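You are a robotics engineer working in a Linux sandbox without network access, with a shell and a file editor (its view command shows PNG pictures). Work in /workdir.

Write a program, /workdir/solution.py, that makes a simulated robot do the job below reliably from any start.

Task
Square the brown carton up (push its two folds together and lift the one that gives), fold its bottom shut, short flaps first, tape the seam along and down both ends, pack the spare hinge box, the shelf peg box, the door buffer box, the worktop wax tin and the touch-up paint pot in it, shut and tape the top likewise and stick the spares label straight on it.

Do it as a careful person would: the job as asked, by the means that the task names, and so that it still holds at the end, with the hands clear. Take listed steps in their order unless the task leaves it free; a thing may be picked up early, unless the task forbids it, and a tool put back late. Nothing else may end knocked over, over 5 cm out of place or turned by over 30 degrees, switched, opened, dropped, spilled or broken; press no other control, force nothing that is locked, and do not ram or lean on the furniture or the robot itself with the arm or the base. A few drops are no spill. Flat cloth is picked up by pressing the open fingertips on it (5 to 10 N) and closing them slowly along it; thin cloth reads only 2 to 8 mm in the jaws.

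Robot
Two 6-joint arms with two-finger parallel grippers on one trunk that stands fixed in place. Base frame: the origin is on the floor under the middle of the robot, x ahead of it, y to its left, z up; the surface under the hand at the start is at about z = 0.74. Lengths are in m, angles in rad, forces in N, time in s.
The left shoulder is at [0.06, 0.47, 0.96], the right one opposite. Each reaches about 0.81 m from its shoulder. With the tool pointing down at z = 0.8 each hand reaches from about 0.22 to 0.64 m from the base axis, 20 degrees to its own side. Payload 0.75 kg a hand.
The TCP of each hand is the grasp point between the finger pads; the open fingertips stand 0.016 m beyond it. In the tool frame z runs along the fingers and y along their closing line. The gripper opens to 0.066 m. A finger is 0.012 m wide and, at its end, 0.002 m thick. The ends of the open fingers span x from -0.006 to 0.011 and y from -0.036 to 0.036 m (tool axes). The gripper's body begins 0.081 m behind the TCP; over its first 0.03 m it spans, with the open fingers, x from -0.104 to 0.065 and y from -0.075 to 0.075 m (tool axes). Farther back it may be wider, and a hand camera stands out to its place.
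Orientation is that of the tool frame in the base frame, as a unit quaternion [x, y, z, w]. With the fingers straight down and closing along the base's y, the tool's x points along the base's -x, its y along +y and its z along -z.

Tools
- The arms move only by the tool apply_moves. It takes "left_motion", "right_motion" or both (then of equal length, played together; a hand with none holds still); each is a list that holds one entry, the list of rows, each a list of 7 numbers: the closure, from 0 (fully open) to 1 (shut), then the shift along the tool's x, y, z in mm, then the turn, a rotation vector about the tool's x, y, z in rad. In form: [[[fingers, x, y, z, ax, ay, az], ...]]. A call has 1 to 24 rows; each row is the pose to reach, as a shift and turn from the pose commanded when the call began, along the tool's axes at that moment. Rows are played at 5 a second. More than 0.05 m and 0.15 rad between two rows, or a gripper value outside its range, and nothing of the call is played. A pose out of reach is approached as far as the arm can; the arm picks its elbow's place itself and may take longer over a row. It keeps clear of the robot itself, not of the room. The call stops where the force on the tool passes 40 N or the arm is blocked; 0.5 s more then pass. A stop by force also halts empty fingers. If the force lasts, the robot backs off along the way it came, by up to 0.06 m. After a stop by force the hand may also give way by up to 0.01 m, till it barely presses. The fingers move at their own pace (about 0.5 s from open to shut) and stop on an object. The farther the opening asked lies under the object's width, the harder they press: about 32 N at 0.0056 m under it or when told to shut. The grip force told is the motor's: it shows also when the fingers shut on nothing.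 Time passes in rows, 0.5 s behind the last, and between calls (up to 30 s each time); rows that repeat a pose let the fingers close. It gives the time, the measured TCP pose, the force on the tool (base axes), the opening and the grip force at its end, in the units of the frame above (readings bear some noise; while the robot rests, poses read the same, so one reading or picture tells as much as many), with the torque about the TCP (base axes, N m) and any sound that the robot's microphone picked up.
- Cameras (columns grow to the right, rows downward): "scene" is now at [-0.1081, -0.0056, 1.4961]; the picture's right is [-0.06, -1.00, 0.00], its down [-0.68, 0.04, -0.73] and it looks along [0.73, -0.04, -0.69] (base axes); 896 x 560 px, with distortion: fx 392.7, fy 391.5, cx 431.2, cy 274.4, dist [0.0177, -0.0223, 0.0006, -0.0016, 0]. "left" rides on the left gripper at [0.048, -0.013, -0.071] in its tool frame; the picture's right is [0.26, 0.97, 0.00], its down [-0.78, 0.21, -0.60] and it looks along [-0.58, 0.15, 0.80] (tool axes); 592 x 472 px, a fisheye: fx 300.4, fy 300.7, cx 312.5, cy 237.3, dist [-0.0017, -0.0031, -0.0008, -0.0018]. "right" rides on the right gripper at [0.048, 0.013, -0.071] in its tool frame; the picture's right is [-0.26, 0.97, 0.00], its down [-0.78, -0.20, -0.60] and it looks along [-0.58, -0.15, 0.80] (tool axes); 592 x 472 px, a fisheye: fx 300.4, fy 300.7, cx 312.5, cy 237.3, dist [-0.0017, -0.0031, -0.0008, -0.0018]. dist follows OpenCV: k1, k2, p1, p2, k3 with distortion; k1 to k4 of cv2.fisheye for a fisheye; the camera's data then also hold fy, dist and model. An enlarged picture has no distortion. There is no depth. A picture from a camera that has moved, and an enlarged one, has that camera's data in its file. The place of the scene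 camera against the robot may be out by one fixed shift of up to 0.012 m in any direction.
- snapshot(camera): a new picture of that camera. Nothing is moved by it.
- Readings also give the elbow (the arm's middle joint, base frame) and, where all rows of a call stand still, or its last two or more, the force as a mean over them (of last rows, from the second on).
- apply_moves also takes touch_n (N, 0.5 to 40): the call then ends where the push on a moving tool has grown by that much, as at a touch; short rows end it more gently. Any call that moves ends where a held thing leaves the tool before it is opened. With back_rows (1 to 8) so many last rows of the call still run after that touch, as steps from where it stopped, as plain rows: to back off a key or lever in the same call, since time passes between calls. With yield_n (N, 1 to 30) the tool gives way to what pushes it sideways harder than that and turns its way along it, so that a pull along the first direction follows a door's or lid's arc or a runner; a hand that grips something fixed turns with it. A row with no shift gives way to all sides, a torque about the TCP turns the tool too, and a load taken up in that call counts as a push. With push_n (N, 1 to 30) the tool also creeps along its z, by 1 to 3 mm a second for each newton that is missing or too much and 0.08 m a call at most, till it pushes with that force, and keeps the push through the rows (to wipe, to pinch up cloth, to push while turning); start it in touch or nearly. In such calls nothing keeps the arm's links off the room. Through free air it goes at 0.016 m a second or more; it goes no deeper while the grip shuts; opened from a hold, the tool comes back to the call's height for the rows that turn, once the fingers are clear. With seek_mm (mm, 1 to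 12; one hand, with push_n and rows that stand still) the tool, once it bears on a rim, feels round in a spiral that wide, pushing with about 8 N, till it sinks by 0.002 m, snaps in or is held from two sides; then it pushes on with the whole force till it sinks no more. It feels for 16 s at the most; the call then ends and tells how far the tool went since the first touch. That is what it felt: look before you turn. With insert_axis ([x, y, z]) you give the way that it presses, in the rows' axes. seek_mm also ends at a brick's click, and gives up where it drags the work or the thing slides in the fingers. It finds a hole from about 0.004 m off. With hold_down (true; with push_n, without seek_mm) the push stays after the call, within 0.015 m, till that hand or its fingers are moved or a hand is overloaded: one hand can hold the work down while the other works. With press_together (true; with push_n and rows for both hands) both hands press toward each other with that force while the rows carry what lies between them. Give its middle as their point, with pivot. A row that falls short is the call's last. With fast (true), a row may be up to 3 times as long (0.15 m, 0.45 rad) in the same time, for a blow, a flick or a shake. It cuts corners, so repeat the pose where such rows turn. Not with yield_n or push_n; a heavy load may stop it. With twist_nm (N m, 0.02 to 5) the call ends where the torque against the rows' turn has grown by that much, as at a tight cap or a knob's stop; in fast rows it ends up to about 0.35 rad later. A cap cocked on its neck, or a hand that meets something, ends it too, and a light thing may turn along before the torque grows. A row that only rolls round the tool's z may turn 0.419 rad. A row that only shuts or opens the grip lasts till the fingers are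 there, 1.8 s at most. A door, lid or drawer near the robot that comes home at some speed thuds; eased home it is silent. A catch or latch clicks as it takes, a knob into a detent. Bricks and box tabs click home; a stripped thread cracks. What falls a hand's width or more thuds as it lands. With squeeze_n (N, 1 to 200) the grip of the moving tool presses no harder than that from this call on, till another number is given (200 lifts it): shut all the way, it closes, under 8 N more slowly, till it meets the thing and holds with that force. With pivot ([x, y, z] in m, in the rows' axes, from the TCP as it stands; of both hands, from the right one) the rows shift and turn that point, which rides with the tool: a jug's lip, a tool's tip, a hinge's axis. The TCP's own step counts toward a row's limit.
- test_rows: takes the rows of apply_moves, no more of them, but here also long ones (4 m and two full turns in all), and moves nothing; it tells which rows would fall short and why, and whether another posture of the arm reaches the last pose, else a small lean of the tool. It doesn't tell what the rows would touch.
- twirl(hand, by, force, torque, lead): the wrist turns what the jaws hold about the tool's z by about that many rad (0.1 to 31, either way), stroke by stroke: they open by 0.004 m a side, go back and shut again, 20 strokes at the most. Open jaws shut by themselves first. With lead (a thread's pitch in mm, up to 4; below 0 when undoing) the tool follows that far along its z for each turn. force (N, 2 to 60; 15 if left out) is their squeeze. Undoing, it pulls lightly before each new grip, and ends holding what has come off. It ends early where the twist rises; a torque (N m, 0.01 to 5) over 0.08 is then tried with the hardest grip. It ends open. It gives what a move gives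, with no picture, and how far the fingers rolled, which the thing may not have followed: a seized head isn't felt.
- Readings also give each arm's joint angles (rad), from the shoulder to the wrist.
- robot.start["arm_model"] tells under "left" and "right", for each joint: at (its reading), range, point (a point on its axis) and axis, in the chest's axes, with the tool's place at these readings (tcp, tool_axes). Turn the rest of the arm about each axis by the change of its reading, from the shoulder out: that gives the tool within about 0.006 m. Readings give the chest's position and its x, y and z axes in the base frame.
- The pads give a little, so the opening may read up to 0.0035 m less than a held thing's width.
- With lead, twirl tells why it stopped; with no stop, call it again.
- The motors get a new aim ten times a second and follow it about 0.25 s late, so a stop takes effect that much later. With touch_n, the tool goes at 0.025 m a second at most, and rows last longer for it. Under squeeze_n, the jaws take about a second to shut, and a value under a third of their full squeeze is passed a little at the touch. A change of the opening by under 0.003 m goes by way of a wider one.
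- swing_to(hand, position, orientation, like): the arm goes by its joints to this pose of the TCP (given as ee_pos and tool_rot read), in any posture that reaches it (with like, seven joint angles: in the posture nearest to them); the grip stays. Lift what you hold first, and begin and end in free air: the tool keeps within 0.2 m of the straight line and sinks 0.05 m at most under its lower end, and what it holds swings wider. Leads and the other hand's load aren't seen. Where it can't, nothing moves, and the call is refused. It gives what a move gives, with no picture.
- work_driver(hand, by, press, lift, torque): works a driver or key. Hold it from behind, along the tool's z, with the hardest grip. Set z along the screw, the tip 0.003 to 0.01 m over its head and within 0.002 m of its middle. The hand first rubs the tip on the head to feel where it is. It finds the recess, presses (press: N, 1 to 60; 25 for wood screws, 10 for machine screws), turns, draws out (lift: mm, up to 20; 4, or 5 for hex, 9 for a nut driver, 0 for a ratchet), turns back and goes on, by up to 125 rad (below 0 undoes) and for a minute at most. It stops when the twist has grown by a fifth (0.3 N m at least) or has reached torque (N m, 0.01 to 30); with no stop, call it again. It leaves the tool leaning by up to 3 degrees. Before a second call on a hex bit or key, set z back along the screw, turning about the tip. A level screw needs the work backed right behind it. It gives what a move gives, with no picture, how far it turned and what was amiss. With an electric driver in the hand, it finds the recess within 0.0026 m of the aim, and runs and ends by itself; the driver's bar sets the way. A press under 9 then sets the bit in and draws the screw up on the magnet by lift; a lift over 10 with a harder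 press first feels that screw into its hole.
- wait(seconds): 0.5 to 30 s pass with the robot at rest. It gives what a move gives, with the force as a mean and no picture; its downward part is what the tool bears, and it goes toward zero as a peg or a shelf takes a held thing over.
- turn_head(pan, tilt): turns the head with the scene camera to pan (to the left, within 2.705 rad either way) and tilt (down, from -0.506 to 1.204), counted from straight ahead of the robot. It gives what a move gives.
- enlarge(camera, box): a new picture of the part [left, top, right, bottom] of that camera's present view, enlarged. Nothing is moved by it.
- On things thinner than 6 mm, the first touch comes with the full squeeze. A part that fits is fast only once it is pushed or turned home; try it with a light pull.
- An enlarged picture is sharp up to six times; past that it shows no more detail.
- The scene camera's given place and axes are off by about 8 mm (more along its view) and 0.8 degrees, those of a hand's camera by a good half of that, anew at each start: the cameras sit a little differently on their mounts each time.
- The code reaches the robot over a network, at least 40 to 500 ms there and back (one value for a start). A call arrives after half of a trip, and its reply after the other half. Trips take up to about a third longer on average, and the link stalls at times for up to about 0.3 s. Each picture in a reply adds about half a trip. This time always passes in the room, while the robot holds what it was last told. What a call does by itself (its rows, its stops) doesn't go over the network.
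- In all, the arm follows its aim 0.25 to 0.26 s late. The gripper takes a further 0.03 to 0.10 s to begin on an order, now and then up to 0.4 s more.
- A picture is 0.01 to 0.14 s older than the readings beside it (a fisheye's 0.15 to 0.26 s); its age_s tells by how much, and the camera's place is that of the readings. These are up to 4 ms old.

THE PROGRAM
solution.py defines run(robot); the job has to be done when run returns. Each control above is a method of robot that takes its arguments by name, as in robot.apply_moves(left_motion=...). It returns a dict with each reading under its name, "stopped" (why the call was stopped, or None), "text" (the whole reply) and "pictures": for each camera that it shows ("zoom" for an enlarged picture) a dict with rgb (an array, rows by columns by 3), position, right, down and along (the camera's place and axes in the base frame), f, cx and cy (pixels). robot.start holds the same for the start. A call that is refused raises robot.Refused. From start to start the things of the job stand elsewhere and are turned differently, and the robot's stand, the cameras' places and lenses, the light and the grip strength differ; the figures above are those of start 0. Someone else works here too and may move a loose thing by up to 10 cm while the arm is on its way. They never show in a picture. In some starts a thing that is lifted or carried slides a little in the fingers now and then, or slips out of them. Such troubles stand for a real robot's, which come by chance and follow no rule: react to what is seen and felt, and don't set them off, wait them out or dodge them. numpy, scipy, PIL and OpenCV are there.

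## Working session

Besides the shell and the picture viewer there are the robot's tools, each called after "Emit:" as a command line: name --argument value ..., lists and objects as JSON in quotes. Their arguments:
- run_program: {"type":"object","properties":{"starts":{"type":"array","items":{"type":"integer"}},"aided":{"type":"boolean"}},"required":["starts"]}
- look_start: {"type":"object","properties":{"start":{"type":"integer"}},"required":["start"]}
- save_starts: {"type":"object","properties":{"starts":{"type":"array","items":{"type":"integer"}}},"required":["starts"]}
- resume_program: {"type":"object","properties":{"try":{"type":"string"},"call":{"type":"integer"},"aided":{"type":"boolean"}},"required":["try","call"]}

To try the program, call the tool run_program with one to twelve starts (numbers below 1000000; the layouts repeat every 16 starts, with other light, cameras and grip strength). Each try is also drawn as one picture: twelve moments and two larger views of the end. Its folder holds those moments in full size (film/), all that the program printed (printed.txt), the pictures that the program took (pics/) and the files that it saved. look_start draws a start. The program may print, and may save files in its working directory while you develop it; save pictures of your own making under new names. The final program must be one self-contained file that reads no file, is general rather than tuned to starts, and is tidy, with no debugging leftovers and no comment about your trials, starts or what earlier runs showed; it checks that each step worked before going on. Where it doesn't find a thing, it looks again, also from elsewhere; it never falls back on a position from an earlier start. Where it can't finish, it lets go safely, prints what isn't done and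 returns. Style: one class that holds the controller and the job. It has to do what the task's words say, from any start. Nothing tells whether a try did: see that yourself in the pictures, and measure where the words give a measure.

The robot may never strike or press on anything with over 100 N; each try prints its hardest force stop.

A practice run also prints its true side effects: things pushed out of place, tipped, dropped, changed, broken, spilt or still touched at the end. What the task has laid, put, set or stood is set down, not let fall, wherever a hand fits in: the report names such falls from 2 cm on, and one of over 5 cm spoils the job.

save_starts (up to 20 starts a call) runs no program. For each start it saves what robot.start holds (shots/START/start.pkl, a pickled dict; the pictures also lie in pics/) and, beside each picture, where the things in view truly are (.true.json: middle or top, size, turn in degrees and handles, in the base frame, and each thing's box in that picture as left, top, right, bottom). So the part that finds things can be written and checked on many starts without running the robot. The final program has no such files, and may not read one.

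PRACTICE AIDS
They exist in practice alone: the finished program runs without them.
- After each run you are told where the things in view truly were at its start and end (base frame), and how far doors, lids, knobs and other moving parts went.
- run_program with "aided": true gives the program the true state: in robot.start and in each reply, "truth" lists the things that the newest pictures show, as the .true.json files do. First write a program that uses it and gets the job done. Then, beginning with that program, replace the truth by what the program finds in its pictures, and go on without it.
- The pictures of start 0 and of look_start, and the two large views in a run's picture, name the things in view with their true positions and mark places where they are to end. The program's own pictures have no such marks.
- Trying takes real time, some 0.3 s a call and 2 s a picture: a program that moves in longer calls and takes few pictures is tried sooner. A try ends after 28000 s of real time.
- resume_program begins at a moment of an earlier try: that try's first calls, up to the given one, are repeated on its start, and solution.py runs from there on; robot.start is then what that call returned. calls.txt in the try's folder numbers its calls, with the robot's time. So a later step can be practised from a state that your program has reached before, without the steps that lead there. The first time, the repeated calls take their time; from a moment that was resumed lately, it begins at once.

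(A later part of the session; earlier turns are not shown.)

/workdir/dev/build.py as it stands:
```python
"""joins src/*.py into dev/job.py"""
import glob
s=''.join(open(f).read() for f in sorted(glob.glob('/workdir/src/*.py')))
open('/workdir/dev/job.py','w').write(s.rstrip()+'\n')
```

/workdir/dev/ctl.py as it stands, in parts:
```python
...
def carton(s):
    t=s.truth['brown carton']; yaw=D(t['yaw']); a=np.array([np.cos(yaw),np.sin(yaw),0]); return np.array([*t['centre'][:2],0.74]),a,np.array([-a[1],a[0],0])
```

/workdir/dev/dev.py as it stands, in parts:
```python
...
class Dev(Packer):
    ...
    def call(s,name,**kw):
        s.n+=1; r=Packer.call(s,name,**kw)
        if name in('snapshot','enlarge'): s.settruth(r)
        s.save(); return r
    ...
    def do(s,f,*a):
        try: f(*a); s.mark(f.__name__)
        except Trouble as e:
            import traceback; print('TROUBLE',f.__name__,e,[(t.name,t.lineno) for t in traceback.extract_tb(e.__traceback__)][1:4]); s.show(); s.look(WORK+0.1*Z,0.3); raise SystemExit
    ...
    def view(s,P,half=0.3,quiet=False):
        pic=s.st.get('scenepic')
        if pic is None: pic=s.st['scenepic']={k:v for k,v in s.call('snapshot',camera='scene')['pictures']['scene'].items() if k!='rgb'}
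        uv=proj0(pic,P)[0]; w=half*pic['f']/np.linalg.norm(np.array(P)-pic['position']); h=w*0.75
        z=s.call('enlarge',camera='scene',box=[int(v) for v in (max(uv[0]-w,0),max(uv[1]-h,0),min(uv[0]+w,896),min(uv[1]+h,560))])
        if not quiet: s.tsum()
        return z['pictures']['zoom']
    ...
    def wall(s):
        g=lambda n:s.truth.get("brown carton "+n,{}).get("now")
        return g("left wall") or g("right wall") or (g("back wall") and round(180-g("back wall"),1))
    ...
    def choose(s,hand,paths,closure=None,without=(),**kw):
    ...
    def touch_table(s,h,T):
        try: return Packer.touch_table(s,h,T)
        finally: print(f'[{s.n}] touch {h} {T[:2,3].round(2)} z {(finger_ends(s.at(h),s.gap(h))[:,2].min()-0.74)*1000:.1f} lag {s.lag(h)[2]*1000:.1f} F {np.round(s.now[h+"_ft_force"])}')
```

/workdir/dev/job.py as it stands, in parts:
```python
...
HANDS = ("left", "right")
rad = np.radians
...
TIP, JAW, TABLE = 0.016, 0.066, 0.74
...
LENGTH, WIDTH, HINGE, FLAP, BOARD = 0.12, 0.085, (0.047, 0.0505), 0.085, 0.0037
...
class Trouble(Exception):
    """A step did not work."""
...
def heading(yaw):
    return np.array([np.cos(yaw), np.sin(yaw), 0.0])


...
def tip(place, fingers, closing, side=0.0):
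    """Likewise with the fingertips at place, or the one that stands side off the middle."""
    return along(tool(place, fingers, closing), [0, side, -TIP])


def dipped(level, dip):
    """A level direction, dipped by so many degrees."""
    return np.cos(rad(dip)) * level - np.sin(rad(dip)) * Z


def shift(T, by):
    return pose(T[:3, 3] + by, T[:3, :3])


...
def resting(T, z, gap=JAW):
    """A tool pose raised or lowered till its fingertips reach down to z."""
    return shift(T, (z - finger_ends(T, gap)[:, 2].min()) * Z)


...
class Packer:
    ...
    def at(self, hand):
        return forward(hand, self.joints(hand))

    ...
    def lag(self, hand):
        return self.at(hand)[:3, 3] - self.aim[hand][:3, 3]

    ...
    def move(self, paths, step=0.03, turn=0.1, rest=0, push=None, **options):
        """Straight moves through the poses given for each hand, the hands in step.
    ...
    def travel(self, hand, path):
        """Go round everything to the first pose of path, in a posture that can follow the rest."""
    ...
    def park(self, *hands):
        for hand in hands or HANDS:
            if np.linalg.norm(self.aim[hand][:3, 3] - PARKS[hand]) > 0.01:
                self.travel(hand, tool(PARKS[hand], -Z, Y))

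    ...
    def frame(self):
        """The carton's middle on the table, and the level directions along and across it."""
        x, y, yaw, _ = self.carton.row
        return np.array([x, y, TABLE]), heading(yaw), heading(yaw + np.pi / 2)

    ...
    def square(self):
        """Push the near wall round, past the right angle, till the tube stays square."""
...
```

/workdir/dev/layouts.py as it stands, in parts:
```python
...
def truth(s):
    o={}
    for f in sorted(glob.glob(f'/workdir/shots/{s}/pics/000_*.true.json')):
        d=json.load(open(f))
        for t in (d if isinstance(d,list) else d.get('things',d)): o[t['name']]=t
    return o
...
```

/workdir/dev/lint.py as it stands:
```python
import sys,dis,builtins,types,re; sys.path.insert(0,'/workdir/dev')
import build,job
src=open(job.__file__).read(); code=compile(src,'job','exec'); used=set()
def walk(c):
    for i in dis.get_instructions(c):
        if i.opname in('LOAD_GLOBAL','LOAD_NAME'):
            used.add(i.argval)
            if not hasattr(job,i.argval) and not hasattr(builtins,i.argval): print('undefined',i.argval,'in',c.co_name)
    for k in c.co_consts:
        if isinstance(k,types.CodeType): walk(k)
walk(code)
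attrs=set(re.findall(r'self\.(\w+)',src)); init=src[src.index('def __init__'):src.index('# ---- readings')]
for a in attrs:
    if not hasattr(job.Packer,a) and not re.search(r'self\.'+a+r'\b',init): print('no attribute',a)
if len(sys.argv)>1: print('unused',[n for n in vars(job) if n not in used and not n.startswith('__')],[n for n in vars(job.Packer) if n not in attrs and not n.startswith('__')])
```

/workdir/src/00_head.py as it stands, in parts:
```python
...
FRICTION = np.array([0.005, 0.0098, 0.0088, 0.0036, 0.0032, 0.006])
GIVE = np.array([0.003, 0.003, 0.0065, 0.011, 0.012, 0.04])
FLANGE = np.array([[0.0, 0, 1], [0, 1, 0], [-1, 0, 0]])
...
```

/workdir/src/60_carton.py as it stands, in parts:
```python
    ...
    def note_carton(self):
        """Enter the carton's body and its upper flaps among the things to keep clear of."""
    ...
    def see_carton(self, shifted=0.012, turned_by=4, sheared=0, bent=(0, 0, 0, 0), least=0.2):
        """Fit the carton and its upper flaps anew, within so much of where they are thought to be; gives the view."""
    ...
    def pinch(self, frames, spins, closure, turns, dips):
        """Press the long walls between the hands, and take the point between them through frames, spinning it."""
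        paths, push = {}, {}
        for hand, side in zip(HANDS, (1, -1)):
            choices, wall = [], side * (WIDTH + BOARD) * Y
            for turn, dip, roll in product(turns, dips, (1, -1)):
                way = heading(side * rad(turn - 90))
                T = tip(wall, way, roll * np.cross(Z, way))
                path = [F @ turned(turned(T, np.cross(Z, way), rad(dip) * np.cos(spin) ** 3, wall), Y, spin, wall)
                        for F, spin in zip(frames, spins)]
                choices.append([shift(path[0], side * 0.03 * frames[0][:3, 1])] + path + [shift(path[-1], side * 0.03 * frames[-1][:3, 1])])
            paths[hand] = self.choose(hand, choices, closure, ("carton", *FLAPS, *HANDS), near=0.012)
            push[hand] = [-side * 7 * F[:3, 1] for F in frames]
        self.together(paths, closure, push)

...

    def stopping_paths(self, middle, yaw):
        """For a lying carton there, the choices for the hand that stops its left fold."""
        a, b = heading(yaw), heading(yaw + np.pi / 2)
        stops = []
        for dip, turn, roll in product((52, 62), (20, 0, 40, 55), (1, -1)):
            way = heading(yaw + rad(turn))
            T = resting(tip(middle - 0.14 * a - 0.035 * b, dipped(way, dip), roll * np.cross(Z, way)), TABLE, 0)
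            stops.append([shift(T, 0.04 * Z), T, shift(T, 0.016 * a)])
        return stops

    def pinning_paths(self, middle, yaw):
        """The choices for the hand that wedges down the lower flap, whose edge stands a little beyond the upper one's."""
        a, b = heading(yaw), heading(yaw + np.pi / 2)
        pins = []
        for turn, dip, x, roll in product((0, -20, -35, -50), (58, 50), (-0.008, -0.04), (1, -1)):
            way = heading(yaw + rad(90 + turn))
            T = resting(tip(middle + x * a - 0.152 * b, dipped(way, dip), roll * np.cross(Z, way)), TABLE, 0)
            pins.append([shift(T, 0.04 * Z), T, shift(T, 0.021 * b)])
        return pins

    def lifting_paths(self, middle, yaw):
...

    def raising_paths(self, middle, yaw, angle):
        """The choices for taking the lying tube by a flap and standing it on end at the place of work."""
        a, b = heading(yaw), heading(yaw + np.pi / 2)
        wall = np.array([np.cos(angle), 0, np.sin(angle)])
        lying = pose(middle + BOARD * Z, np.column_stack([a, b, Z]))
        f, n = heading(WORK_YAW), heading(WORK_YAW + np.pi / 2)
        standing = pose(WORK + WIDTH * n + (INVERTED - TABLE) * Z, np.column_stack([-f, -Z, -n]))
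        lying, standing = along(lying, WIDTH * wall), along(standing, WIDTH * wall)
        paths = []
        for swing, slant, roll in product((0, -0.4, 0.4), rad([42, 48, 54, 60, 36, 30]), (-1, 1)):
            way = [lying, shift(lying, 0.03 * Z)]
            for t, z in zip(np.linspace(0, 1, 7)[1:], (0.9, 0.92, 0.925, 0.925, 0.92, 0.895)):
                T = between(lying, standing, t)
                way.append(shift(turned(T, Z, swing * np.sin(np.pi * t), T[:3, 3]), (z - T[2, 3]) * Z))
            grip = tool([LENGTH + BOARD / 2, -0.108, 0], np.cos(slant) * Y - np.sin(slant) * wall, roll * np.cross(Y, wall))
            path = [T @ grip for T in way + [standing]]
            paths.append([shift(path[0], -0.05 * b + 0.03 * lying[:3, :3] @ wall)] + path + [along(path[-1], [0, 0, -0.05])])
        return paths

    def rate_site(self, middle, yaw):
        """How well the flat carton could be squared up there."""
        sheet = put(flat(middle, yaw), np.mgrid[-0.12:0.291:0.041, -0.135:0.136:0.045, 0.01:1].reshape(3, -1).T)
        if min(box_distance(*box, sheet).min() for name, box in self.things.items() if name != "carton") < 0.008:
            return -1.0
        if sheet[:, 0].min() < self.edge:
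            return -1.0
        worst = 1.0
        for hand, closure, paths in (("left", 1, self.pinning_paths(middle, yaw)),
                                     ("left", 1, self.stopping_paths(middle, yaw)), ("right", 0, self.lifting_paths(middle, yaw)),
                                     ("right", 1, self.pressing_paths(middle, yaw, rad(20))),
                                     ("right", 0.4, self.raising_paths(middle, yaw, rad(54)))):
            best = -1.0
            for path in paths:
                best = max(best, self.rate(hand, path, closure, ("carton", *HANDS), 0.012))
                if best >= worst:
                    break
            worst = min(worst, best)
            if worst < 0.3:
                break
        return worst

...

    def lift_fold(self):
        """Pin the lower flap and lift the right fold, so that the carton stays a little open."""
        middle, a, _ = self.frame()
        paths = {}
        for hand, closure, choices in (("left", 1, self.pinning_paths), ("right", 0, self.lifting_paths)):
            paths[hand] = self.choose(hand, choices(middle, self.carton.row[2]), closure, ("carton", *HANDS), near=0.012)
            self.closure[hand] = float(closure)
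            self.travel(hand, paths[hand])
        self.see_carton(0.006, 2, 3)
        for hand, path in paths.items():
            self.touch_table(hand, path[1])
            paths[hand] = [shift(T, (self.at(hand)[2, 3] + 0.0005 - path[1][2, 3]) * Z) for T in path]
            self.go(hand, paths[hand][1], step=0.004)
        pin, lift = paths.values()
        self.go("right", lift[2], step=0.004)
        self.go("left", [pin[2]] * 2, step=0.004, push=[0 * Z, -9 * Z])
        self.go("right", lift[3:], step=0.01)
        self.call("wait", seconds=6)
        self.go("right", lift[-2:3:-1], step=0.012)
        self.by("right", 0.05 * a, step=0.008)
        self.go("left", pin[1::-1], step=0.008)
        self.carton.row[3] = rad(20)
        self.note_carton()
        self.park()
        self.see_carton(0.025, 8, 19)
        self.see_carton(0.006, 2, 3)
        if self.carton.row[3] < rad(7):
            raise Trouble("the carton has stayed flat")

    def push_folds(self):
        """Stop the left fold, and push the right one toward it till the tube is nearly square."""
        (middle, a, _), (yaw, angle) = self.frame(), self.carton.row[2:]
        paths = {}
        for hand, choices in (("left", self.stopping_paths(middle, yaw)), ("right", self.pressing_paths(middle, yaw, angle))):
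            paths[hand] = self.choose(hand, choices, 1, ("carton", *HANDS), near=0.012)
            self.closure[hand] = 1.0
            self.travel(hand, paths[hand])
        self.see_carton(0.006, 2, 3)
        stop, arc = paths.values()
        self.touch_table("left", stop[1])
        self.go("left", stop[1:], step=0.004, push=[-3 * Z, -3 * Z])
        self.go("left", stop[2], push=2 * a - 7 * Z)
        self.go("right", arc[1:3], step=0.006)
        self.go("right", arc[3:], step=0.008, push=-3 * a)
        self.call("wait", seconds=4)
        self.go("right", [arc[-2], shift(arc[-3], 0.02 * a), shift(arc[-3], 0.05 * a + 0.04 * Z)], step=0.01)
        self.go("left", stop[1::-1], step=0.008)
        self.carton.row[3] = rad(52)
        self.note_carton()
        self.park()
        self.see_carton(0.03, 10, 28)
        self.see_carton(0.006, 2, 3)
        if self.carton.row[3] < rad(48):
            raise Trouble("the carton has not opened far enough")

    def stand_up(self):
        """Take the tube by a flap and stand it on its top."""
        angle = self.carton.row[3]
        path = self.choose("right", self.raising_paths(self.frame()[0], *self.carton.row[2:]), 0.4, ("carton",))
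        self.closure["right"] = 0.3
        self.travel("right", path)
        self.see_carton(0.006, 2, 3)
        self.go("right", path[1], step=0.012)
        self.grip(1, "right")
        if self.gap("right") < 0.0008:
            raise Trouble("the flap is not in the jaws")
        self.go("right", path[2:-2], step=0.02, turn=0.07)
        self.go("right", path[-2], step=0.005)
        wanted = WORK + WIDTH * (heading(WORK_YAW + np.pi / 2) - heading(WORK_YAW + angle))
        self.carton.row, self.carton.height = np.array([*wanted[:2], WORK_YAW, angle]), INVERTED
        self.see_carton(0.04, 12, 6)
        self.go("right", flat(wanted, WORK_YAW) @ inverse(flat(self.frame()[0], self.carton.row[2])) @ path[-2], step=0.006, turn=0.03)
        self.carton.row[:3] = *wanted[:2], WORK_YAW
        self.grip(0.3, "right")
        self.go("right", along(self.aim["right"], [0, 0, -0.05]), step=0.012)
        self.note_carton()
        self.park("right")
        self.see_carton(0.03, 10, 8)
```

Emit:
resume_program --try "080_start13" --call 239 --aided true

```text
start 13: the program ran to its end; ended at 487 s after 4 calls; force stops 0; side effects: spares carton is still touched; spares carton left is still touched; spares carton right is still touched; picture: runs/081_start13/film.png
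truly, at the start (base frame, m): brown carton middle [0.487, -0.142, 0.742], turned -112.0 degrees; spare hinge box middle [0.392, 0.192, 0.757], turned 100.0 degrees; brown carton inside top [0.445, -0.126, 0.828], turned -112.0 degrees; shelf peg box middle [0.338, 0.027, 0.753], turned -52.0 degrees; door buffer box middle [0.494, 0.179, 0.755], turned -62.0 degrees; worktop wax tin middle [0.37, 0.286, 0.753], turned -118.0 degrees; touch-up paint pot middle [0.48, 0.069, 0.765], turned -167.0 degrees; spares label middle [0.609, 0.121, 0.815], turned -94.0 degrees; brown carton left bottom flap middle [0.416, -0.076, 0.749], turned to 0.0 degrees (shut 90.0, open 0.0); brown carton front bottom flap middle [0.399, -0.107, 0.742], turned to 0.0 degrees (shut 90.0, open 0.0); brown carton back bottom flap middle [0.337, -0.265, 0.752], turned to 0.0 degrees (shut 90.0, open 0.0); brown carton left wall middle [0.499, -0.109, 0.749], turned to 2.0 degrees (shut 90.0, open 0.0); label feeder middle [0.635, 0.119, 0.777], turned -94.0 degrees; brown carton back wall middle [0.424, -0.3, 0.752], turned to 178.0 degrees (shut 90.0, open 0.0); brown carton left top flap middle [0.583, -0.143, 0.749], turned to 0.0 degrees (shut 90.0, open 0.0); brown carton front top flap middle [0.574, -0.177, 0.742], turned to 0.0 degrees (shut 90.0, open 0.0)
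truly, at the end (base frame, m): brown carton middle [0.476, -0.125, 0.742], turned -91.0 degrees; spare hinge box middle [0.392, 0.192, 0.757], turned 100.0 degrees; brown carton inside top [0.431, -0.124, 0.829], turned -91.0 degrees; shelf peg box middle [0.46, 0.38, 0.753], turned -134.0 degrees; door buffer box middle [0.494, 0.179, 0.755], turned -62.0 degrees; worktop wax tin middle [0.37, 0.286, 0.753], turned -118.0 degrees; touch-up paint pot middle [0.561, 0.278, 0.765], turned -169.0 degrees; spares label middle [0.609, 0.121, 0.815], turned -94.0 degrees; brown carton left wall middle [0.477, -0.09, 0.749], turned to 2.0 degrees (shut 90.0, open 0.0); brown carton right wall middle [0.472, -0.33, 0.745], turned to 2.0 degrees (shut 90.0, open 0.0); brown carton right bottom flap middle [0.382, -0.328, 0.745], turned to 0.1 degrees (shut 90.0, open 0.0); brown carton left bottom flap middle [0.387, -0.088, 0.749], turned to 0.0 degrees (shut 90.0, open 0.0); brown carton back wall middle [0.473, -0.295, 0.751], turned to 178.0 degrees (shut 90.0, open 0.0); brown carton left top flap middle [0.567, -0.091, 0.749], turned to 0.0 degrees (shut 90.0, open 0.0); brown carton back bottom flap middle [0.379, -0.293, 0.751], turned to 0.0 degrees (shut 90.0, open 0.0); brown carton front bottom flap middle [0.382, -0.123, 0.742], turned to 0.1 degrees (shut 90.0, open 0.0)
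truly, parts that move: brown carton left bottom flap turns from 90 (shut) to 0 (open) degrees: 0 at the start, 0 to 0 on the way, 0 at the end; brown carton front bottom flap turns from 90 (shut) to 0 (open) degrees: 0 at the start, 0 to 0.1 on the way, 0.1 at the end; brown carton back bottom flap turns from 90 (shut) to 0 (open) degrees: 0 at the start, 0 to 0 on the way, 0 at the end; brown carton left wall turns from 90 (shut) to 0 (open) degrees: 2 at the start, 2 to 2 on the way, 2 at the end; brown carton back wall turns from 90 (shut) to 0 (open) degrees: 178 at the start, 178 to 178 on the way, 178 at the end; brown carton left top flap turns from 90 (shut) to 0 (open) degrees: 0 at the start, 0 to 0 on the way, 0 at the end; brown carton front top flap turns from 90 (shut) to 0 (open) degrees: 0 at the start, 0 to 0.1 on the way, 0.1 at the end; brown carton right wall turns from 90 (shut) to 0 (open) degrees: 2 at the start, 2 to 2 on the way, 2 at the end
0 l dq [-5 12 -5 -7 -1  0] tau [-0.04  0.2  -0.44 -0.11  0.34 -0.04]
0 r dq [  6 -11   7  11   0   0] tau [-0.04 -0.04  0.63 -0.11  0.36  0.04]
10 l dq [-12  12 -10 -11  -2   4] tau [-1.05 -0.24 -1.25 -0.42  0.58  0.  ]
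10 r dq [12 -4  1  6 12  0] tau [ 1.76 -0.07  0.86  0.31  0.95 -0.04]
20 l dq [-28  10 -14 -12   0   4] tau [-2.49 -1.02 -2.09 -0.78  0.71  0.01]
20 r dq [28  1  8 17 13  0] tau [ 2.69 -0.09  0.66  0.66  1.1   0.03]
30 l dq [-41   7 -13 -26   7   2] tau [-3.96 -1.09 -2.98 -1.23  0.99 -0.04]
30 r dq [45  5  5 17 19  2] tau [ 4.1   1.01  1.69  0.76  1.59 -0.01]
[-0.74  0.95  1.19  2.49 -0.69 -0.31] [-0.16  0.62  1.93  0.76  0.89  2.42]
```

```bash
cd /workdir; sed -i 's/GIVE = np.array(\[0.003, 0.003, 0.0065, 0.011, 0.012, 0.04\])/GIVE = np.array([0.0095, 0.003, 0.0065, 0.012, 0.012, 0.04])/' src/00_head.py; cat > solution.py <<'E'
import sys; sys.path.insert(0,'/workdir/dev')
from dev import *
def run(robot):
    s=Dev(robot,('080_start13',239)); V=[0.45,-0.2,0.78]; m,a,b=s.frame(); L,R=s.aim['left'],s.aim['right']
    def sh(t):
        s.view(V,0.28,True); c=s.truth['brown carton']; print(s.n,t,'wall',s.wall(),c['centre'],c['tilt'],'L',(s.lag('left')*1000).round(),np.round(s.now['left_ft_force']),'R',(s.lag('right')*1000).round(),np.round(s.now['right_ft_force']))
    for F,z in ((10,0),(18,0),(18,0.006),(24,0.006),(30,0.006),(30,0.015),(28,0.03),(24,0.05),(20,0.07)):
        s.move({'left':L,'right':shift(R,z*Z-(0.17-np.sqrt(0.17**2-z*z))*a)},push={'left':F*a-5*Z,'right':-F*a},step=0.004,rest=1); sh((F,z))
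E
```

```text
(no output)
```

Emit:
resume_program --try "080_start13" --call 239 --aided true

```text
start 13: the program ran to its end; ended at 496 s after 18 calls; force stops 0; side effects: spares carton is still touched; spares carton left is still touched; spares carton right is still touched; picture: runs/082_start13/film.png
truly, at the start (base frame, m): brown carton middle [0.487, -0.142, 0.742], turned -112.0 degrees; spare hinge box middle [0.392, 0.192, 0.757], turned 100.0 degrees; brown carton inside top [0.445, -0.126, 0.828], turned -112.0 degrees; shelf peg box middle [0.338, 0.027, 0.753], turned -52.0 degrees; door buffer box middle [0.494, 0.179, 0.755], turned -62.0 degrees; worktop wax tin middle [0.37, 0.286, 0.753], turned -118.0 degrees; touch-up paint pot middle [0.48, 0.069, 0.765], turned -167.0 degrees; spares label middle [0.609, 0.121, 0.815], turned -94.0 degrees; brown carton left bottom flap middle [0.416, -0.076, 0.749], turned to 0.0 degrees (shut 90.0, open 0.0); brown carton front bottom flap middle [0.399, -0.107, 0.742], turned to 0.0 degrees (shut 90.0, open 0.0); brown carton back bottom flap middle [0.337, -0.265, 0.752], turned to 0.0 degrees (shut 90.0, open 0.0); brown carton left wall middle [0.499, -0.109, 0.749], turned to 2.0 degrees (shut 90.0, open 0.0); label feeder middle [0.635, 0.119, 0.777], turned -94.0 degrees; brown carton back wall middle [0.424, -0.3, 0.752], turned to 178.0 degrees (shut 90.0, open 0.0); brown carton left top flap middle [0.583, -0.143, 0.749], turned to 0.0 degrees (shut 90.0, open 0.0); brown carton front top flap middle [0.574, -0.177, 0.742], turned to 0.0 degrees (shut 90.0, open 0.0)
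truly, at the end (base frame, m): brown carton middle [0.474, -0.126, 0.742], turned -90.0 degrees; spare hinge box middle [0.392, 0.192, 0.757], turned 100.0 degrees; brown carton inside top [0.43, -0.126, 0.828], turned -90.0 degrees; shelf peg box middle [0.46, 0.38, 0.753], turned -134.0 degrees; door buffer box middle [0.494, 0.179, 0.755], turned -62.0 degrees; worktop wax tin middle [0.37, 0.286, 0.753], turned -118.0 degrees; touch-up paint pot middle [0.561, 0.278, 0.765], turned -169.0 degrees; spares label middle [0.609, 0.121, 0.815], turned -94.0 degrees; brown carton left wall middle [0.474, -0.081, 0.785], turned to 27.7 degrees (shut 90.0, open 0.0); brown carton right wall middle [0.475, -0.323, 0.782], turned to 27.7 degrees (shut 90.0, open 0.0); brown carton left bottom flap middle [0.384, -0.081, 0.785], turned to 0.0 degrees (shut 90.0, open 0.0); brown carton right bottom flap middle [0.385, -0.323, 0.781], turned to 0.1 degrees (shut 90.0, open 0.0); brown carton back wall middle [0.475, -0.277, 0.825], turned to 152.3 degrees (shut 90.0, open 0.0); brown carton left top flap middle [0.564, -0.081, 0.785], turned to 0.0 degrees (shut 90.0, open 0.0); brown carton back bottom flap middle [0.381, -0.277, 0.825], turned to 0.0 degrees (shut 90.0, open 0.0); brown carton front bottom flap middle [0.381, -0.126, 0.742], turned to 0.1 degrees (shut 90.0, open 0.0)
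truly, parts that move: brown carton left bottom flap turns from 90 (shut) to 0 (open) degrees: 0 at the start, 0 to 0 on the way, 0 at the end; brown carton front bottom flap turns from 90 (shut) to 0 (open) degrees: 0 at the start, 0 to 0.1 on the way, 0.1 at the end; brown carton back bottom flap turns from 90 (shut) to 0 (open) degrees: 0 at the start, 0 to 0 on the way, 0 at the end; brown carton left wall turns from 90 (shut) to 0 (open) degrees: 2 at the start, 2 to 27.7 on the way, 27.7 at the end; brown carton back wall turns from 90 (shut) to 0 (open) degrees: 178 at the start, 152.3 to 178 on the way, 152.3 at the end; brown carton left top flap turns from 90 (shut) to 0 (open) degrees: 0 at the start, 0 to 0 on the way, 0 at the end; brown carton front top flap turns from 90 (shut) to 0 (open) degrees: 0 at the start, 0 to 0 on the way, 0 at the end; brown carton right wall turns from 90 (shut) to 0 (open) degrees: 2 at the start, 2 to 27.7 on the way, 27.7 at the end
241 (10, 0) wall 2.0 [0.473, -0.123, 0.742] 0 L [-0. -2.  1.] [-3. 10.  4.] R [-4.  4. -1.] [ 1. -8. -2.]
243 (18, 0) wall 2.0 [0.473, -0.123, 0.742] 0 L [-1. -2.  1.] [-2. 15.  5.] R [-6.  4. -1.] [  2. -15.  -1.]
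245 (18, 0.006) wall 2.0 [0.473, -0.123, 0.744] 1 L [-0. -2.  2.] [-3. 16.  4.] R [-5.  4. -0.] [  2. -14.  -1.]
247 (24, 0.006) wall 4.2 [0.473, -0.124, 0.742] 0 L [ 1. -2.  1.] [-2. 20.  4.] R [-8.  4. -0.] [  0. -19.  -1.]
249 (30, 0.006) wall 4.3 [0.474, -0.124, 0.742] 0 L [ 1. -3.  2.] [-2. 26.  2.] R [-8.  4. -0.] [  2. -24.  -1.]
251 (30, 0.015) wall 7.3 [0.474, -0.124, 0.742] 0 L [ 2. -3.  1.] [-3. 26.  2.] R [-7.  4. -1.] [  2. -23.   0.]
253 (28, 0.03) wall 12.7 [0.474, -0.125, 0.742] 0 L [ 1. -4.  2.] [-1. 23.  2.] R [-7.  3.  0.] [  1. -19.   2.]
255 (24, 0.05) wall 20.4 [0.474, -0.126, 0.742] 0 L [ 0. -5.  1.] [ 0. 18.  1.] R [-6.  3.  2.] [  2. -17.   2.]
257 (20, 0.07) wall 27.7 [0.474, -0.126, 0.742] 0 L [ 0. -5.  1.] [-1. 15.  3.] R [-4.  4.  3.] [ -0. -13.   2.]
```

```bash
cd /workdir; python3 - <<'E'
p='src/60_carton.py'; s=open(p).read()
a=s.index('    def stopping_paths(self'); b=s.index('    def raising_paths(self')
s=s[:a]+'''    def stopping_paths(self, middle, yaw):
        """For a lying carton there, the choices for the hand that stops its left fold."""
        a, b = heading(yaw), heading(yaw + np.pi / 2)
        stops = []
        for turn, dip, roll in product((0, 20, 35), (54, 62), (1, -1)):
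            way = heading(yaw + rad(turn))
            T = resting(tip(middle - 0.14 * a - 0.025 * b, dipped(way, dip), roll * way), TABLE, 0)
            stops.append([shift(T, 0.04 * Z), T, shift(T, 0.016 * a)])
        return stops

    def pressing_paths(self, middle, yaw, angle):
        """The choices for the hand that pushes the right fold toward the left one and lifts it."""
        a, b = heading(yaw), heading(yaw + np.pi / 2)
        folds = [middle + (LENGTH + 0.173 * np.cos(t)) * a - 0.025 * b + max(0.16 * np.sin(t) - 0.0056, 0) * Z
                 for t in np.linspace(angle, rad(86), 12)]
        arcs = [[resting(tip(fold, dipped(way, dip), roll * way), fold[2], 0) for fold in folds]
                for way, dip, roll in product((-a, -heading(yaw - rad(20))), (58, 66), (1, -1))]
        return [[shift(arc[0], 0.016 * a + 0.04 * Z), shift(arc[0], 0.016 * a)] + arc for arc in arcs]

'''+s[b:]
a=s.index('        for hand, closure, paths in (("left", 1, self.pinning'); b=s.index('                                     ("right", 0.4, self.raising')
s=s[:a]+'''        for hand, closure, paths in (("left", 1, self.stopping_paths(middle, yaw)), ("right", 1, self.pressing_paths(middle, yaw, rad(2))),
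'''+s[b:]
a=s.index('    def lift_fold(self'); b=s.index('    def stand_up(self')
s=s[:a]+'''    def push_folds(self):
        """Push the two folds together and lift the right one, till the tube is nearly square."""
        (middle, a, _), (yaw, angle) = self.frame(), self.carton.row[2:]
        paths = {}
        for hand, choices in (("left", self.stopping_paths(middle, yaw)), ("right", self.pressing_paths(middle, yaw, angle))):
            paths[hand] = self.choose(hand, choices, 1, ("carton", *HANDS), near=0.012)
            self.closure[hand] = 1.0
            self.travel(hand, paths[hand])
        self.see_carton(0.006, 2, 3)
        for hand in HANDS if angle < rad(4) else ["left"]:
            self.touch_table(hand, paths[hand][1])
            paths[hand] = [shift(T, (self.at(hand)[2, 3] - paths[hand][1][2, 3]) * Z) for T in paths[hand]]
        stop, arc = paths.values()
        self.move({"left": stop[1:], "right": arc[1:3]}, step=0.004)
        forces = np.interp(np.linspace(angle, rad(86), 12), rad([10, 25, 45, 65]), [29, 20, 12, 8])
        self.move({"left": stop[2:] * 12, "right": arc[2:]}, step=0.006,
                  push={"left": np.outer(forces, a) - 6 * Z, "right": np.outer(forces, -a)})
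        self.call("wait", seconds=4)
        self.move({"left": stop[2:] * 2, "right": [arc[-3], shift(arc[-6], 0.02 * a)]}, step=0.01, push={"left": -3 * Z})
        self.move({"left": stop[1::-1], "right": [shift(arc[-6], 0.04 * a), shift(arc[-6], 0.06 * a + 0.04 * Z)]}, step=0.01)
        self.carton.row[3] = rad(52)
        self.note_carton()
        self.park()
        self.see_carton(0.03, 10, 50)
        self.see_carton(0.006, 2, 3)
        if self.carton.row[3] < rad(48):
            raise Trouble("the carton has not opened far enough")

'''+s[b:]
open(p,'w').write(s)
E
sed -i 's/push\[hand\] = \[-side \* 7 \* F/push[hand] = [-side * 5 * F/' src/60_carton.py
cat > solution.py <<'E'
import sys; sys.path.insert(0,'/workdir/dev')
from dev import *
def run(robot):
    s=Dev(robot,('075_start13',225))
    s.do(s.push_folds); s.do(s.stand_up); s.do(s.square); s.do(s.shut_short_flaps)
E
python3 dev/lint.py; grep -n "def fit_carton" -A32 src/20_vision.py
```

```text
260:def fit_carton(view, faces, row, height, spread):
261-    """Where the carton is, within spread of row, and how well its edges that no arm hides fit there."""
262-    tries = int(np.clip(np.prod(1 + np.array(spread) / [0.008, 0.008, 0.06, 0.12]) * 2, 600, 20000))
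263-    for stride, spread, tries in ((4, spread, tries), (1, np.minimum(spread, [0.005, 0.005, 0.04, 0.06]), 300)):
264-        lines = carton_lines(view, faces, row, height)[::stride]
265-        row, _ = fit_edges(view, lambda rows: carton_points(lines, rows, height), row, spread, tries)
266-    return row, edge_fit(view, carton_points(lines, [row], height)[0])
267-
268-
269-def fit_flap(view, carton, row, k, spread):
270-    """The bend of an upper flap, within spread degrees of what it is thought to be."""
271-
272-    def fit(bend):
273-        faces = carton_faces(np.where(np.arange(4) == k, bend, carton.upper), carton.lower)
274-        lines = carton_lines(view, faces, row, carton.height, slice(8 + 2 * k, 10 + 2 * k))
275-        return edge_fit(view, carton_points(lines, [row], carton.height)[0], blur=2)
276-
277-    return max(carton.upper[k] + rad(np.arange(-spread, spread + 1, 1.5)), key=fit)
278-
279-
280-def edge_fit(view, lines, least=30, blur=1):
281-    """The mean support of the lines that no arm hides; few lines count for less."""
282-    free = sample(~view.hidden, project(view, lines.mean(axis=1)))
283-    return edge_support(view, lines[free], blur).sum() / max(free.sum(), least)
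284-
```

Emit:
resume_program --try "075_start13" --call 225 --aided true

```text
start 13: the program ran to its end; ended at 511 s after 21 calls; force stops 0; side effects: none; picture: runs/083_start13/film.png
truly, at the start (base frame, m): brown carton middle [0.487, -0.142, 0.742], turned -112.0 degrees; spare hinge box middle [0.392, 0.192, 0.757], turned 100.0 degrees; brown carton inside top [0.445, -0.126, 0.828], turned -112.0 degrees; shelf peg box middle [0.338, 0.027, 0.753], turned -52.0 degrees; door buffer box middle [0.494, 0.179, 0.755], turned -62.0 degrees; worktop wax tin middle [0.37, 0.286, 0.753], turned -118.0 degrees; touch-up paint pot middle [0.48, 0.069, 0.765], turned -167.0 degrees; spares label middle [0.609, 0.121, 0.815], turned -94.0 degrees; brown carton left bottom flap middle [0.416, -0.076, 0.749], turned to 0.0 degrees (shut 90.0, open 0.0); brown carton front bottom flap middle [0.399, -0.107, 0.742], turned to 0.0 degrees (shut 90.0, open 0.0); brown carton back bottom flap middle [0.337, -0.265, 0.752], turned to 0.0 degrees (shut 90.0, open 0.0); brown carton left wall middle [0.499, -0.109, 0.749], turned to 2.0 degrees (shut 90.0, open 0.0); label feeder middle [0.635, 0.119, 0.777], turned -94.0 degrees; brown carton back wall middle [0.424, -0.3, 0.752], turned to 178.0 degrees (shut 90.0, open 0.0); brown carton left top flap middle [0.583, -0.143, 0.749], turned to 0.0 degrees (shut 90.0, open 0.0); brown carton front top flap middle [0.574, -0.177, 0.742], turned to 0.0 degrees (shut 90.0, open 0.0)
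truly, at the end (base frame, m): brown carton middle [0.475, -0.127, 0.742], turned -89.0 degrees; spare hinge box middle [0.392, 0.192, 0.757], turned 100.0 degrees; brown carton inside top [0.431, -0.128, 0.828], turned -89.0 degrees; shelf peg box middle [0.46, 0.38, 0.753], turned -134.0 degrees; door buffer box middle [0.494, 0.179, 0.755], turned -62.0 degrees; worktop wax tin middle [0.37, 0.286, 0.753], turned -118.0 degrees; touch-up paint pot middle [0.561, 0.278, 0.765], turned -169.0 degrees; spares label middle [0.609, 0.121, 0.815], turned -94.0 degrees
truly, parts that move: brown carton left bottom flap turns from 90 (shut) to 0 (open) degrees: 0 at the start, 0 to 0 on the way, 0 at the end; brown carton front bottom flap turns from 90 (shut) to 0 (open) degrees: 0 at the start, 0 to 0.1 on the way, 0.1 at the end; brown carton back bottom flap turns from 90 (shut) to 0 (open) degrees: 0 at the start, 0 to 0 on the way, 0 at the end; brown carton left wall turns from 90 (shut) to 0 (open) degrees: 2 at the start, 2 to 96.8 on the way, 36.9 at the end; brown carton back wall turns from 90 (shut) to 0 (open) degrees: 178 at the start, 83.2 to 178 on the way, 143.1 at the end; brown carton left top flap turns from 90 (shut) to 0 (open) degrees: 0 at the start, 0 to 0 on the way, 0 at the end; brown carton front top flap turns from 90 (shut) to 0 (open) degrees: 0 at the start, 0 to 0.1 on the way, 0.1 at the end; brown carton right wall turns from 90 (shut) to 0 (open) degrees: 2 at the start, 2 to 96.8 on the way, 36.9 at the end
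[229] C 0.472 -0.123 -89 3 f0.39 e-2,0,-0 w2.0 t0
[231] touch left [0.45 0.03] z 0.4 lag 4.3 F [-2.  3.  4.]
[233] touch right [ 0.45 -0.44] z 1.0 lag 4.9 F [-7. -2. 13.]
[244] C 0.473 -0.128 -89 37 f0.36 e-2,-1,0 wNone t0
[245] C 0.473 -0.128 -89 37 f0.37 e-2,-1,0 wNone t0
TROUBLE push_folds the carton has not opened far enough [('push_folds', 1342)]
[245]  | l [0.298 0.499 1.081] e[-1.6 -1.   1.1] 0.2d F[2. 0. 0.] g0.0 | r [ 0.259 -0.66   1.1  ] e[-0.9 -0.2  0.3] 0.3d F[-0.  1. -0.] g0.1
```

```bash
cd /workdir; for d in $(grep -l "foldhand" runs/*/solution.py); do echo $d; done | tail -5; f=$(grep -l "foldhand" runs/*/solution.py | tail -1); cat $f | cut -c1-260; cat $(dirname $f)/printed.txt | cut -c1-160 | head -20
```

```text
dirname: missing operand
Try 'dirname --help' for more information.
cat: /printed.txt: No such file or directory
```

```bash
cd /workdir; ls runs | head -100 | tr '\n' ' '; echo; ls runs/045*; grep -l "foldhand" -r runs --include=*.py dev | head; for r in 040 041 042 043 044; do echo "-- $r"; cat runs/${r}_*/printed.txt | grep -i "wall" | cut -c1-110 | head -14; done
```

```text
002_start0 003_start0 004_start3 005_start3 006_start3 007_start3 008_start13 009_start13 010_start13 011_start13 012_start13 013_start13 014_start13 015_start13 016_start13 017_start13 018_start13 019_start13 020_start13 021_start13 022_start13 023_start13 024_start13 025_start13 026_start13 027_start0 028_start0 029_start0 030_start0 031_start0 032_start0 033_start0 034_start13 035_start13 036_start13 037_start13 038_start13 039_start13 040_start13 041_start13 042_start13 043_start13 044_start13 045_start13 046_start13 047_start13 048_start13 049_start13 050_start13 051_start13 052_start13 053_start13 054_start13 055_start13 056_start13 057_start13 058_start13 059_start13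 060_start13 061_start13 062_start13 063_start13 064_start13 065_start13 066_start13 067_start13 068_start3 068_start6 069_start0 069_start12 069_start13 069_start3 070_start13 070_start3 071_start3 072_start13 073_start13 073_start7 074_start0 074_start12 074_start13 074_start7 075_start13 076_start13 077_start13 078_start13 079_start13 080_start13 081_start13 082_start13 083_start13 
calls.txt
film
film.png
pics
printed.txt
solution.py
state.pkl
dev/steps.py
-- 040
   T[99] wall 65.0 | bot R-1.5 B-0.2 | top R0.8 | ([0.429, -0.122, 0.876], -143.0, 90)
   T[104] wall 65.0 | bot L0.6 R0.6 F0.4 B-0.2 | top R0.8 B0.4 | ([0.445, -0.122, 0.876], -139.0, 90)
   T[106] wall 64.5 | bot R1.4 F0.4 B-0.2 | top R0.8 F1.0 B0.4 | ([0.463, -0.119, 0.876], -137.0, 90)
   T[108] wall 61.9 | bot R2.0 F0.4 B-0.2 | top R0.8 F0.8 B0.4 | ([0.482, -0.115, 0.876], -136.0, 90)
   T[110] wall 61.9 | bot L0.6 R1.5 F0.4 B-0.2 | top R0.8 B0.4 | ([0.482, -0.115, 0.876], -136.0, 90)
-- 041
   T[100] wall 65.0 | bot R-1.5 B-0.2 | top  | ([0.429, -0.122, 0.876], -143.0, 90)
   T[112] wall 85.6 | bot L0.6 R2.5 F0.3 B-0.2 | top R0.8 | ([0.429, -0.122, 0.876], -143.0, 90)
   T[114] wall 95.4 | bot L0.6 R12.4 F-0.3 B-0.2 | top R0.8 | ([0.43, -0.123, 0.876], -143.0, 90)
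   T[116] wall 106.1 | bot L0.6 R14.7 F-2.3 B-0.2 | top R0.8 F-1.5 | ([0.432, -0.125, 0.876], -143.0, 90)
   T[118] wall 84.5 | bot L0.6 R4.9 F-1.5 B-0.2 | top F-0.7 | ([0.431, -0.124, 0.876], -143.0, 90)
-- 042
   T[119] wall 87.8 | bot L0.6 R6.2 F-1.4 B-0.2 | top F-1.1 | ([0.432, -0.124, 0.876], -143.0, 90)
   T[122] wall 87.8 | bot L0.6 R18.6 F-1.4 B-0.2 | top R0.8 | ([0.432, -0.124, 0.876], -143.0, 90)
   T[124] wall 88.0 | bot L0.6 R38.3 F-1.7 B-0.2 | top R0.8 | ([0.432, -0.125, 0.876], -143.0, 90)
   T[126] wall 85.5 | bot L0.6 R65.0 F-7.7 B-4.9 | top R0.8 | ([0.439, -0.129, 0.876], -141.0, 90)
   T[128] wall 88.8 | bot L0.6 R78.5 F-10.4 B-1.5 | top R0.8 F-7.9 | ([0.442, -0.132, 0.876], -141.0, 90)
   T[130] wall 84.8 | bot L0.6 R40.0 F-4.3 B-1.5 | top F-1.2 | ([0.436, -0.125, 0.876], -141.0, 90)
   T[134] wall 83.9 | bot L21.1 R40.0 F-3.3 B-2.4 | top L-1.0 | ([0.426, -0.131, 0.88], -143.0, 89)
   T[136] wall 83.9 | bot L30.9 R40.0 F-3.2 B-2.4 | top L-1.0 | ([0.432, -0.141, 0.879], -150.0, 88)
   T[138] wall 77.7 | bot L32.9 R40.3 F-5.5 B-7.9 | top L-1.0 | ([0.424, -0.146, 0.876], -152.0, 90)
   T[140] wall 74.5 | bot L25.8 R40.6 F-5.3 B-10.9 | top L-1.0 F1.9 | ([0.409, -0.155, 0.876], -154.0, 90)
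   T[142] wall 82.5 | bot L15.5 R39.5 F-1.4 B-3.5 | top F0.8 | ([0.409, -0.142, 0.876], -147.0, 89)
-- 043
   T[133] wall 84.9 | bot L0.6 R40.0 F-1.4 B-1.5 | top F-0.0 | ([0.431, -0.119, 0.876], -143.0, 90)
   T[137] wall 84.9 | bot L0.6 R40.0 F1.0 B-1.5 | top F-0.0 | ([0.431, -0.119, 0.876], -143.0, 90)
## 90 0 84.2 -> 43.5 43.4 wall 85.8
## 90 10 84.1 -> 49.1 49.1 wall 86.4
## 90 30 86.4 -> 50.9 50.9 wall 86.0
## 90 0 83.3 -> 50.9 50.9 wall 85.9
## 120 0 116.7 -> 60.6 60.6 wall 86.7
## 120 20 121.0 -> 72.9 72.9 wall 87.3
-- 044
   T[183] wall 87.3 | bot L0.5 R72.9 F-0.6 B-1.4 | top R0.7 | ([0.431, -0.119, 0.876], -144.0, 90)
   T[187] wall 87.3 | bot L26.6 R72.9 F-0.3 B-1.4 | top L-0.9 | ([0.43, -0.119, 0.876], -144.0, 90)
   T[189] wall 87.3 | bot L58.5 R72.9 F-0.3 B-1.4 | top L-0.9 | ([0.43, -0.119, 0.876], -144.0, 90)
   T[191] wall 87.8 | bot L88.3 R72.8 F-0.7 B-1.4 | top L-0.9 F0.4 | ([0.43, -0.12, 0.876], -144.0, 90)
   T[194] wall 87.3 | bot L44.6 R72.8 F-0.7 B-1.4 | top L-0.8 | ([0.43, -0.119, 0.876], -144.0, 90)
   T[200] wall 88.8 | bot L44.7 R72.8 F2.2 B4.2 | top B2.1 | ([0.435, -0.125, 0.878], -146.0, 91)
   T[202] wall 90.9 | bot L44.7 R72.8 F4.2 B2.3 | top B10.5 | ([0.438, -0.14, 0.879], -146.0, 91)
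```

```bash
cd /workdir; for r in 034 035 036 037 038 039; do echo "-- $r"; cat runs/${r}_*/printed.txt | grep -i "wall" | cut -c1-30 | tr '\n' ' ' | sed 's/| bot[^T]*//g' | cut -c1-500; echo; done; grep -n "range\|for \|wait" runs/036_start13/solution.py | cut -c1-240 | head
```

```text
-- 034
   T wall 66.3 T wall 66.3 T wall None 

-- 035
   T wall 66.3 T wall 46.9 T wall 46.9 

-- 036
['trunk', 'wall', 'spare hinge    T[16] wall 35.9 T[18] wall 36.4 T[20] wall 22.7 

-- 037

-- 038
   T[98] wall 65.0 

-- 039
   T[2] wall 2.0 T[7] wall 2.0 T[9] wall 2.0 T[11] wall 2.0 T[13] wall 2.0 

4:    s=Dev(robot); park(s); C,a,b=s.lying(); print([n for n in s.things])
5:    crack(s,C,a,b); s.view(C+0.08*a+0.05*Z); s.call('wait',seconds=8); s.view(C+0.08*a+0.05*Z); s.show('cracked')
```

```bash
cd /workdir; for r in 033 037 038 039; do echo "-- $r"; sed -n 4,30p runs/${r}_*/solution.py | cut -c1-330; cat runs/${r}_*/printed.txt | cut -c1-150 | tail -8; done
```

```text
-- 033
    s=Ctl(robot,('030',6)); f=X
    g=lambda x,z,th:gunat([x,-0.3,z],D(th),f)@H
    def rec(t): print(t,roller(s).round(4),s.force('right'),s.r['right_moment'],s.force('left'),s.r['stopped'] or '',[l for l in s.r['text'].split('\n') if 'sound' in l or 'micro' in l])
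    T=tip([0.35,-0.14,0.752],[0.3,-0.65,-0.7],[1,0.45,0]); s.go(gl=1.); s.swing('left',shift(T,0.06*Z)); s.mv('left',shift(T,-0.022*Z),step=0.01)
    s.reach('right',[g(0.54,0.85,80),g(0.54,0.75,80),g(0.36,0.75,80),g(0.36,0.75,125)]); 
    s.mv('right',g(0.54,0.775,80),hold=2); rec('air')
    s.mv('right',g(0.54,0.757,80),step=0.005,hold=2); rec('down')
    for x in (0.52,0.48,0.44,0.40):
        s.mv('right',g(x,0.757,80),step=0.01); rec('drag')
    s.look([0.47,-0.3,0.76],0.16); gtruth(s)
    s.mv('right',g(0.40,0.757,122),turn=0.06); rec('pitch')
    s.mv('right',g(0.37,0.78,122),step=0.005); rec('pull')
    s.mv('right',g(0.37,0.85,80)); rec('up'); s.look([0.45,-0.3,0.8],0.16); gtruth(s); print(list(s.truth))
   T wall 2.0 | bot L0.2 F0.0 B0.0 | top L0.0 F0.0 | ([0.424, -0.218, 0.742], -76.0, 0)
   gun {'centre': [0.433, -0.298, 0.914], 'size': [0.307, 0.125, 0.058], 'yaw': 0.0, 'tilt': 90, 'foot_top_z': [0.751, 1.077], 'handles': [[0.398, -0.
pitch [ 0.3991 -0.2995  0.7601] [-5.6 -1.7 -3.1] [-0.04, -0.03, -0.02] [-1.1  1.1  8.4]  []
pull [ 0.3703 -0.3001  0.7759] [ 6.1 -0.2 -4.2] [0.04, -0.11, -0.03] [-1.3  1.   8.9]  []
up [ 0.3712 -0.299   0.8499] [ 1.5  1.3 -3.1] [0.02, 0.2, 0.05] [-0.2  1.6  8.6]  []
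   T wall 2.0 | bot L0.2 F0.1 B0.4 | top L0.0 F0.0 | ([0.424, -0.218, 0.742], -76.0, 0)
   gun {'centre': [0.396, -0.299, 0.997], 'size': [0.307, 0.125, 0.058], 'yaw': -1.0, 'tilt': 90, 'foot_top_z': [0.836, 1.159], 'handles': [[0.364, -0
['brown carton', 'spare hinge box', 'brown carton inside', 'shelf peg box', 'door buffer box', 'worktop wax tin', 'touch-up paint pot', 'spares label'
-- 037
    s=Dev(robot); s.n=81; s.closure['left']=1.; s.call('snapshot',camera='scene'); C=np.array([0.537,-0.137,0.74]); a=heading(D(-118)); b=np.cross(Z,a); s.true_things()
    s.things['carton']=(flat(C+0.035*a+0.08*Z,np.arctan2(a[1],a[0])),np.array([0.155,0.135,0.08])); park(s)
    standup(s,C,a,b,D(66.3),(0.43,-0.17),heading(D(-145)))
    s.travel('right',tool([0.28,-0.62,1.08],-Z,Y)); s.view([0.45,-0.17,0.88]); print(s.truth['brown carton']); s.mark('stood')
    s.go('right',P[2:-2]); s.go('right',P[-2],step=0.005); s.grip(0.3,'right'); s.go('right',P[-1],step=0.015)
                                                           ~~~~~~^^^^^^^^^^^^^
  File "/workdir/dev/job.py", line 293, in grip
    self.play({hand: [self.q[hand]] * 3 for hand in hands}, **options)
    ~~~~~~~~~^^^^^^^^^^^^^^^^^^^^^^^^^^^^^^^^^^^^^^^^^^^^^^^^^^^^^^^^^
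  File "/workdir/dev/job.py", line 268, in play
    raise Trouble("a move fell short: " + (reply["stopped"] or "out of reach"))
job.Trouble: a move fell short: out of reach
-- 038
    s=Dev(robot,('037',93)); s.show('before','right'); print(s.q['right'],s.joints('right'))
    try: s.grip(0.3,'right')
    except Trouble: print(s.now['text'][:400])
    s.go('right',along(s.aim['right'],[0,0,-0.05]),step=0.015)
    s.things['carton']=(flat([0.455,-0.19,0.875],D(-144)),np.array([0.17,0.09,0.135]))
    s.travel('right',tool([0.28,-0.62,1.08],-Z,Y)); s.view([0.45,-0.17,0.88]); s.mark('stood')
left_finger_gap: 0.0
left_finger_force: 14.9
left_joint angles: [0.079, -0.401, 0.0, 1.902, 0.007, 1.646, 0.084]
left_elbow: [-0.0013, 0.4772, 1.2551]
right_ee_pos: [0.3429, -0.2425, 1.0096]
right_tool
   T[98] wall 65.0 | bot R-1.5 B-0.2 | top R0.8 | ([0.429, -0.122, 0.876], -143.0, 90)
== stood [98]
-- 039
    s=Dev(robot,('038',98)); V=[0.45,-0.2,0.9]; s.view(V,0.25)
    c,a,e=tube(s); Hn=(c[1]+c[2])/2+0.925*Z; m=-unit(a-e*(a@e))
    s.grip(1,'right')
    def P(ang,off=0.002,el=70): return tip(flap_pt(Hn,m,D(ang),0.06,off),m*np.cos(D(el))-Z*np.sin(D(el)),np.cross(Z,m))
    path=[shift(P(0,0.03,55),0.06*Z),P(0,0.03,55)]+[P(t,el=55+t/4) for t in range(0,131,10)]
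    s.travel('right',path); s.go('right',path[1:3],step=0.015); s.show('touch','right')
    for k in (6,9,12):
        s.go('right',path[k-3:k],step=0.01); s.show(f'k{k}','right'); s.view(V,0.25)
    s.by('right',0.1*Z); s.view(V,0.25)
[5] touch | r [ 0.401 -0.33   0.997] e[-1.3 -0.4 -1.3] 0.4d F[-2. -2. -0.] g0.0
[6] k6 | r [ 0.433 -0.341  0.992] e[ 0.  -0.8 -0.7] 0.5d F[-2. -1. -1.] g0.0
   T[7] wall 2.0 | bot F0.0 B0.0 | top L0.0 F0.0 B0.0 | ([0.487, -0.142, 0.742], -112.0, 0)
[8] k9 | r [ 0.455 -0.35   0.97 ] e[-0.8 -1.  -1.4] 0.5d F[-1. -1. -1.] g0.0
   T[9] wall 2.0 | bot F0.0 B0.0 | top L0.0 F0.0 B0.0 | ([0.487, -0.142, 0.742], -112.0, 0)
[10] k12 | r [ 0.466 -0.353  0.942] e[-0.5 -0.7 -0.4] 0.3d F[-2. -1. -1.] g0.0
   T[11] wall 2.0 | bot F0.0 B0.0 | top L0.0 F0.0 B0.0 | ([0.487, -0.142, 0.742], -112.0, 0)
   T[13] wall 2.0 | bot L0.0 B0.0 | top L0.0 F0.0 B0.0 | ([0.487, -0.142, 0.742], -112.0, 0)
```

```bash
cd /workdir; sed -n 5,30p runs/036_*/solution.py | cut -c1-420; grep -o "wall [0-9.]*" runs/036_*/printed.txt | tr '\n' ' '; tail -5 runs/036_*/printed.txt | cut -c1-200; grep -c . runs/036*/calls.txt; grep -l "66.3" runs/0[0-3]*/printed.txt
```

```text
    crack(s,C,a,b); s.view(C+0.08*a+0.05*Z); s.call('wait',seconds=8); s.view(C+0.08*a+0.05*Z); s.show('cracked')
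    s.go('left',[shift(s.aim['left'],0.018*Z),shift(s.aim['left'],0.05*Z-0.03*b)],step=0.006); s.view(C+0.08*a+0.05*Z); s.mark('released')
    print(s.truth['brown carton'])
wall 35.9 wall 36.4 wall 22.7    T[18] wall 36.4 | bot L0.1 R1.9 F-0.6 B-0.1 | top R-0.0 B0.0 | ([0.507, -0.136, 0.742], -114.0, 0)
[18] cracked | l [ 0.372 -0.092  0.754] e[ 4.4 -6.5 17.5] 1.6d F[-5.  6. 10.] g0.0 | r [ 0.333 -0.33   0.872] e[ 1.8 -3.2  0.2] 0.8d F[ 0. -2. -3.] g66.1
   T[20] wall 22.7 | bot L0.1 R1.3 F-1.2 B-0.1 | top R-0.0 B0.0 | ([0.514, -0.125, 0.753], -114.0, 5)
== released [20]
{'name': 'brown carton', 'centre': [0.514, -0.125, 0.753], 'size': [0.24, 0.101, 0.004], 'yaw': -114.0, 'tilt': 5, 'foot_top_z': [0.74, 0.766]}
20
runs/026_start13/printed.txt
runs/034_start13/printed.txt
runs/035_start13/printed.txt
runs/037_start13/printed.txt
```

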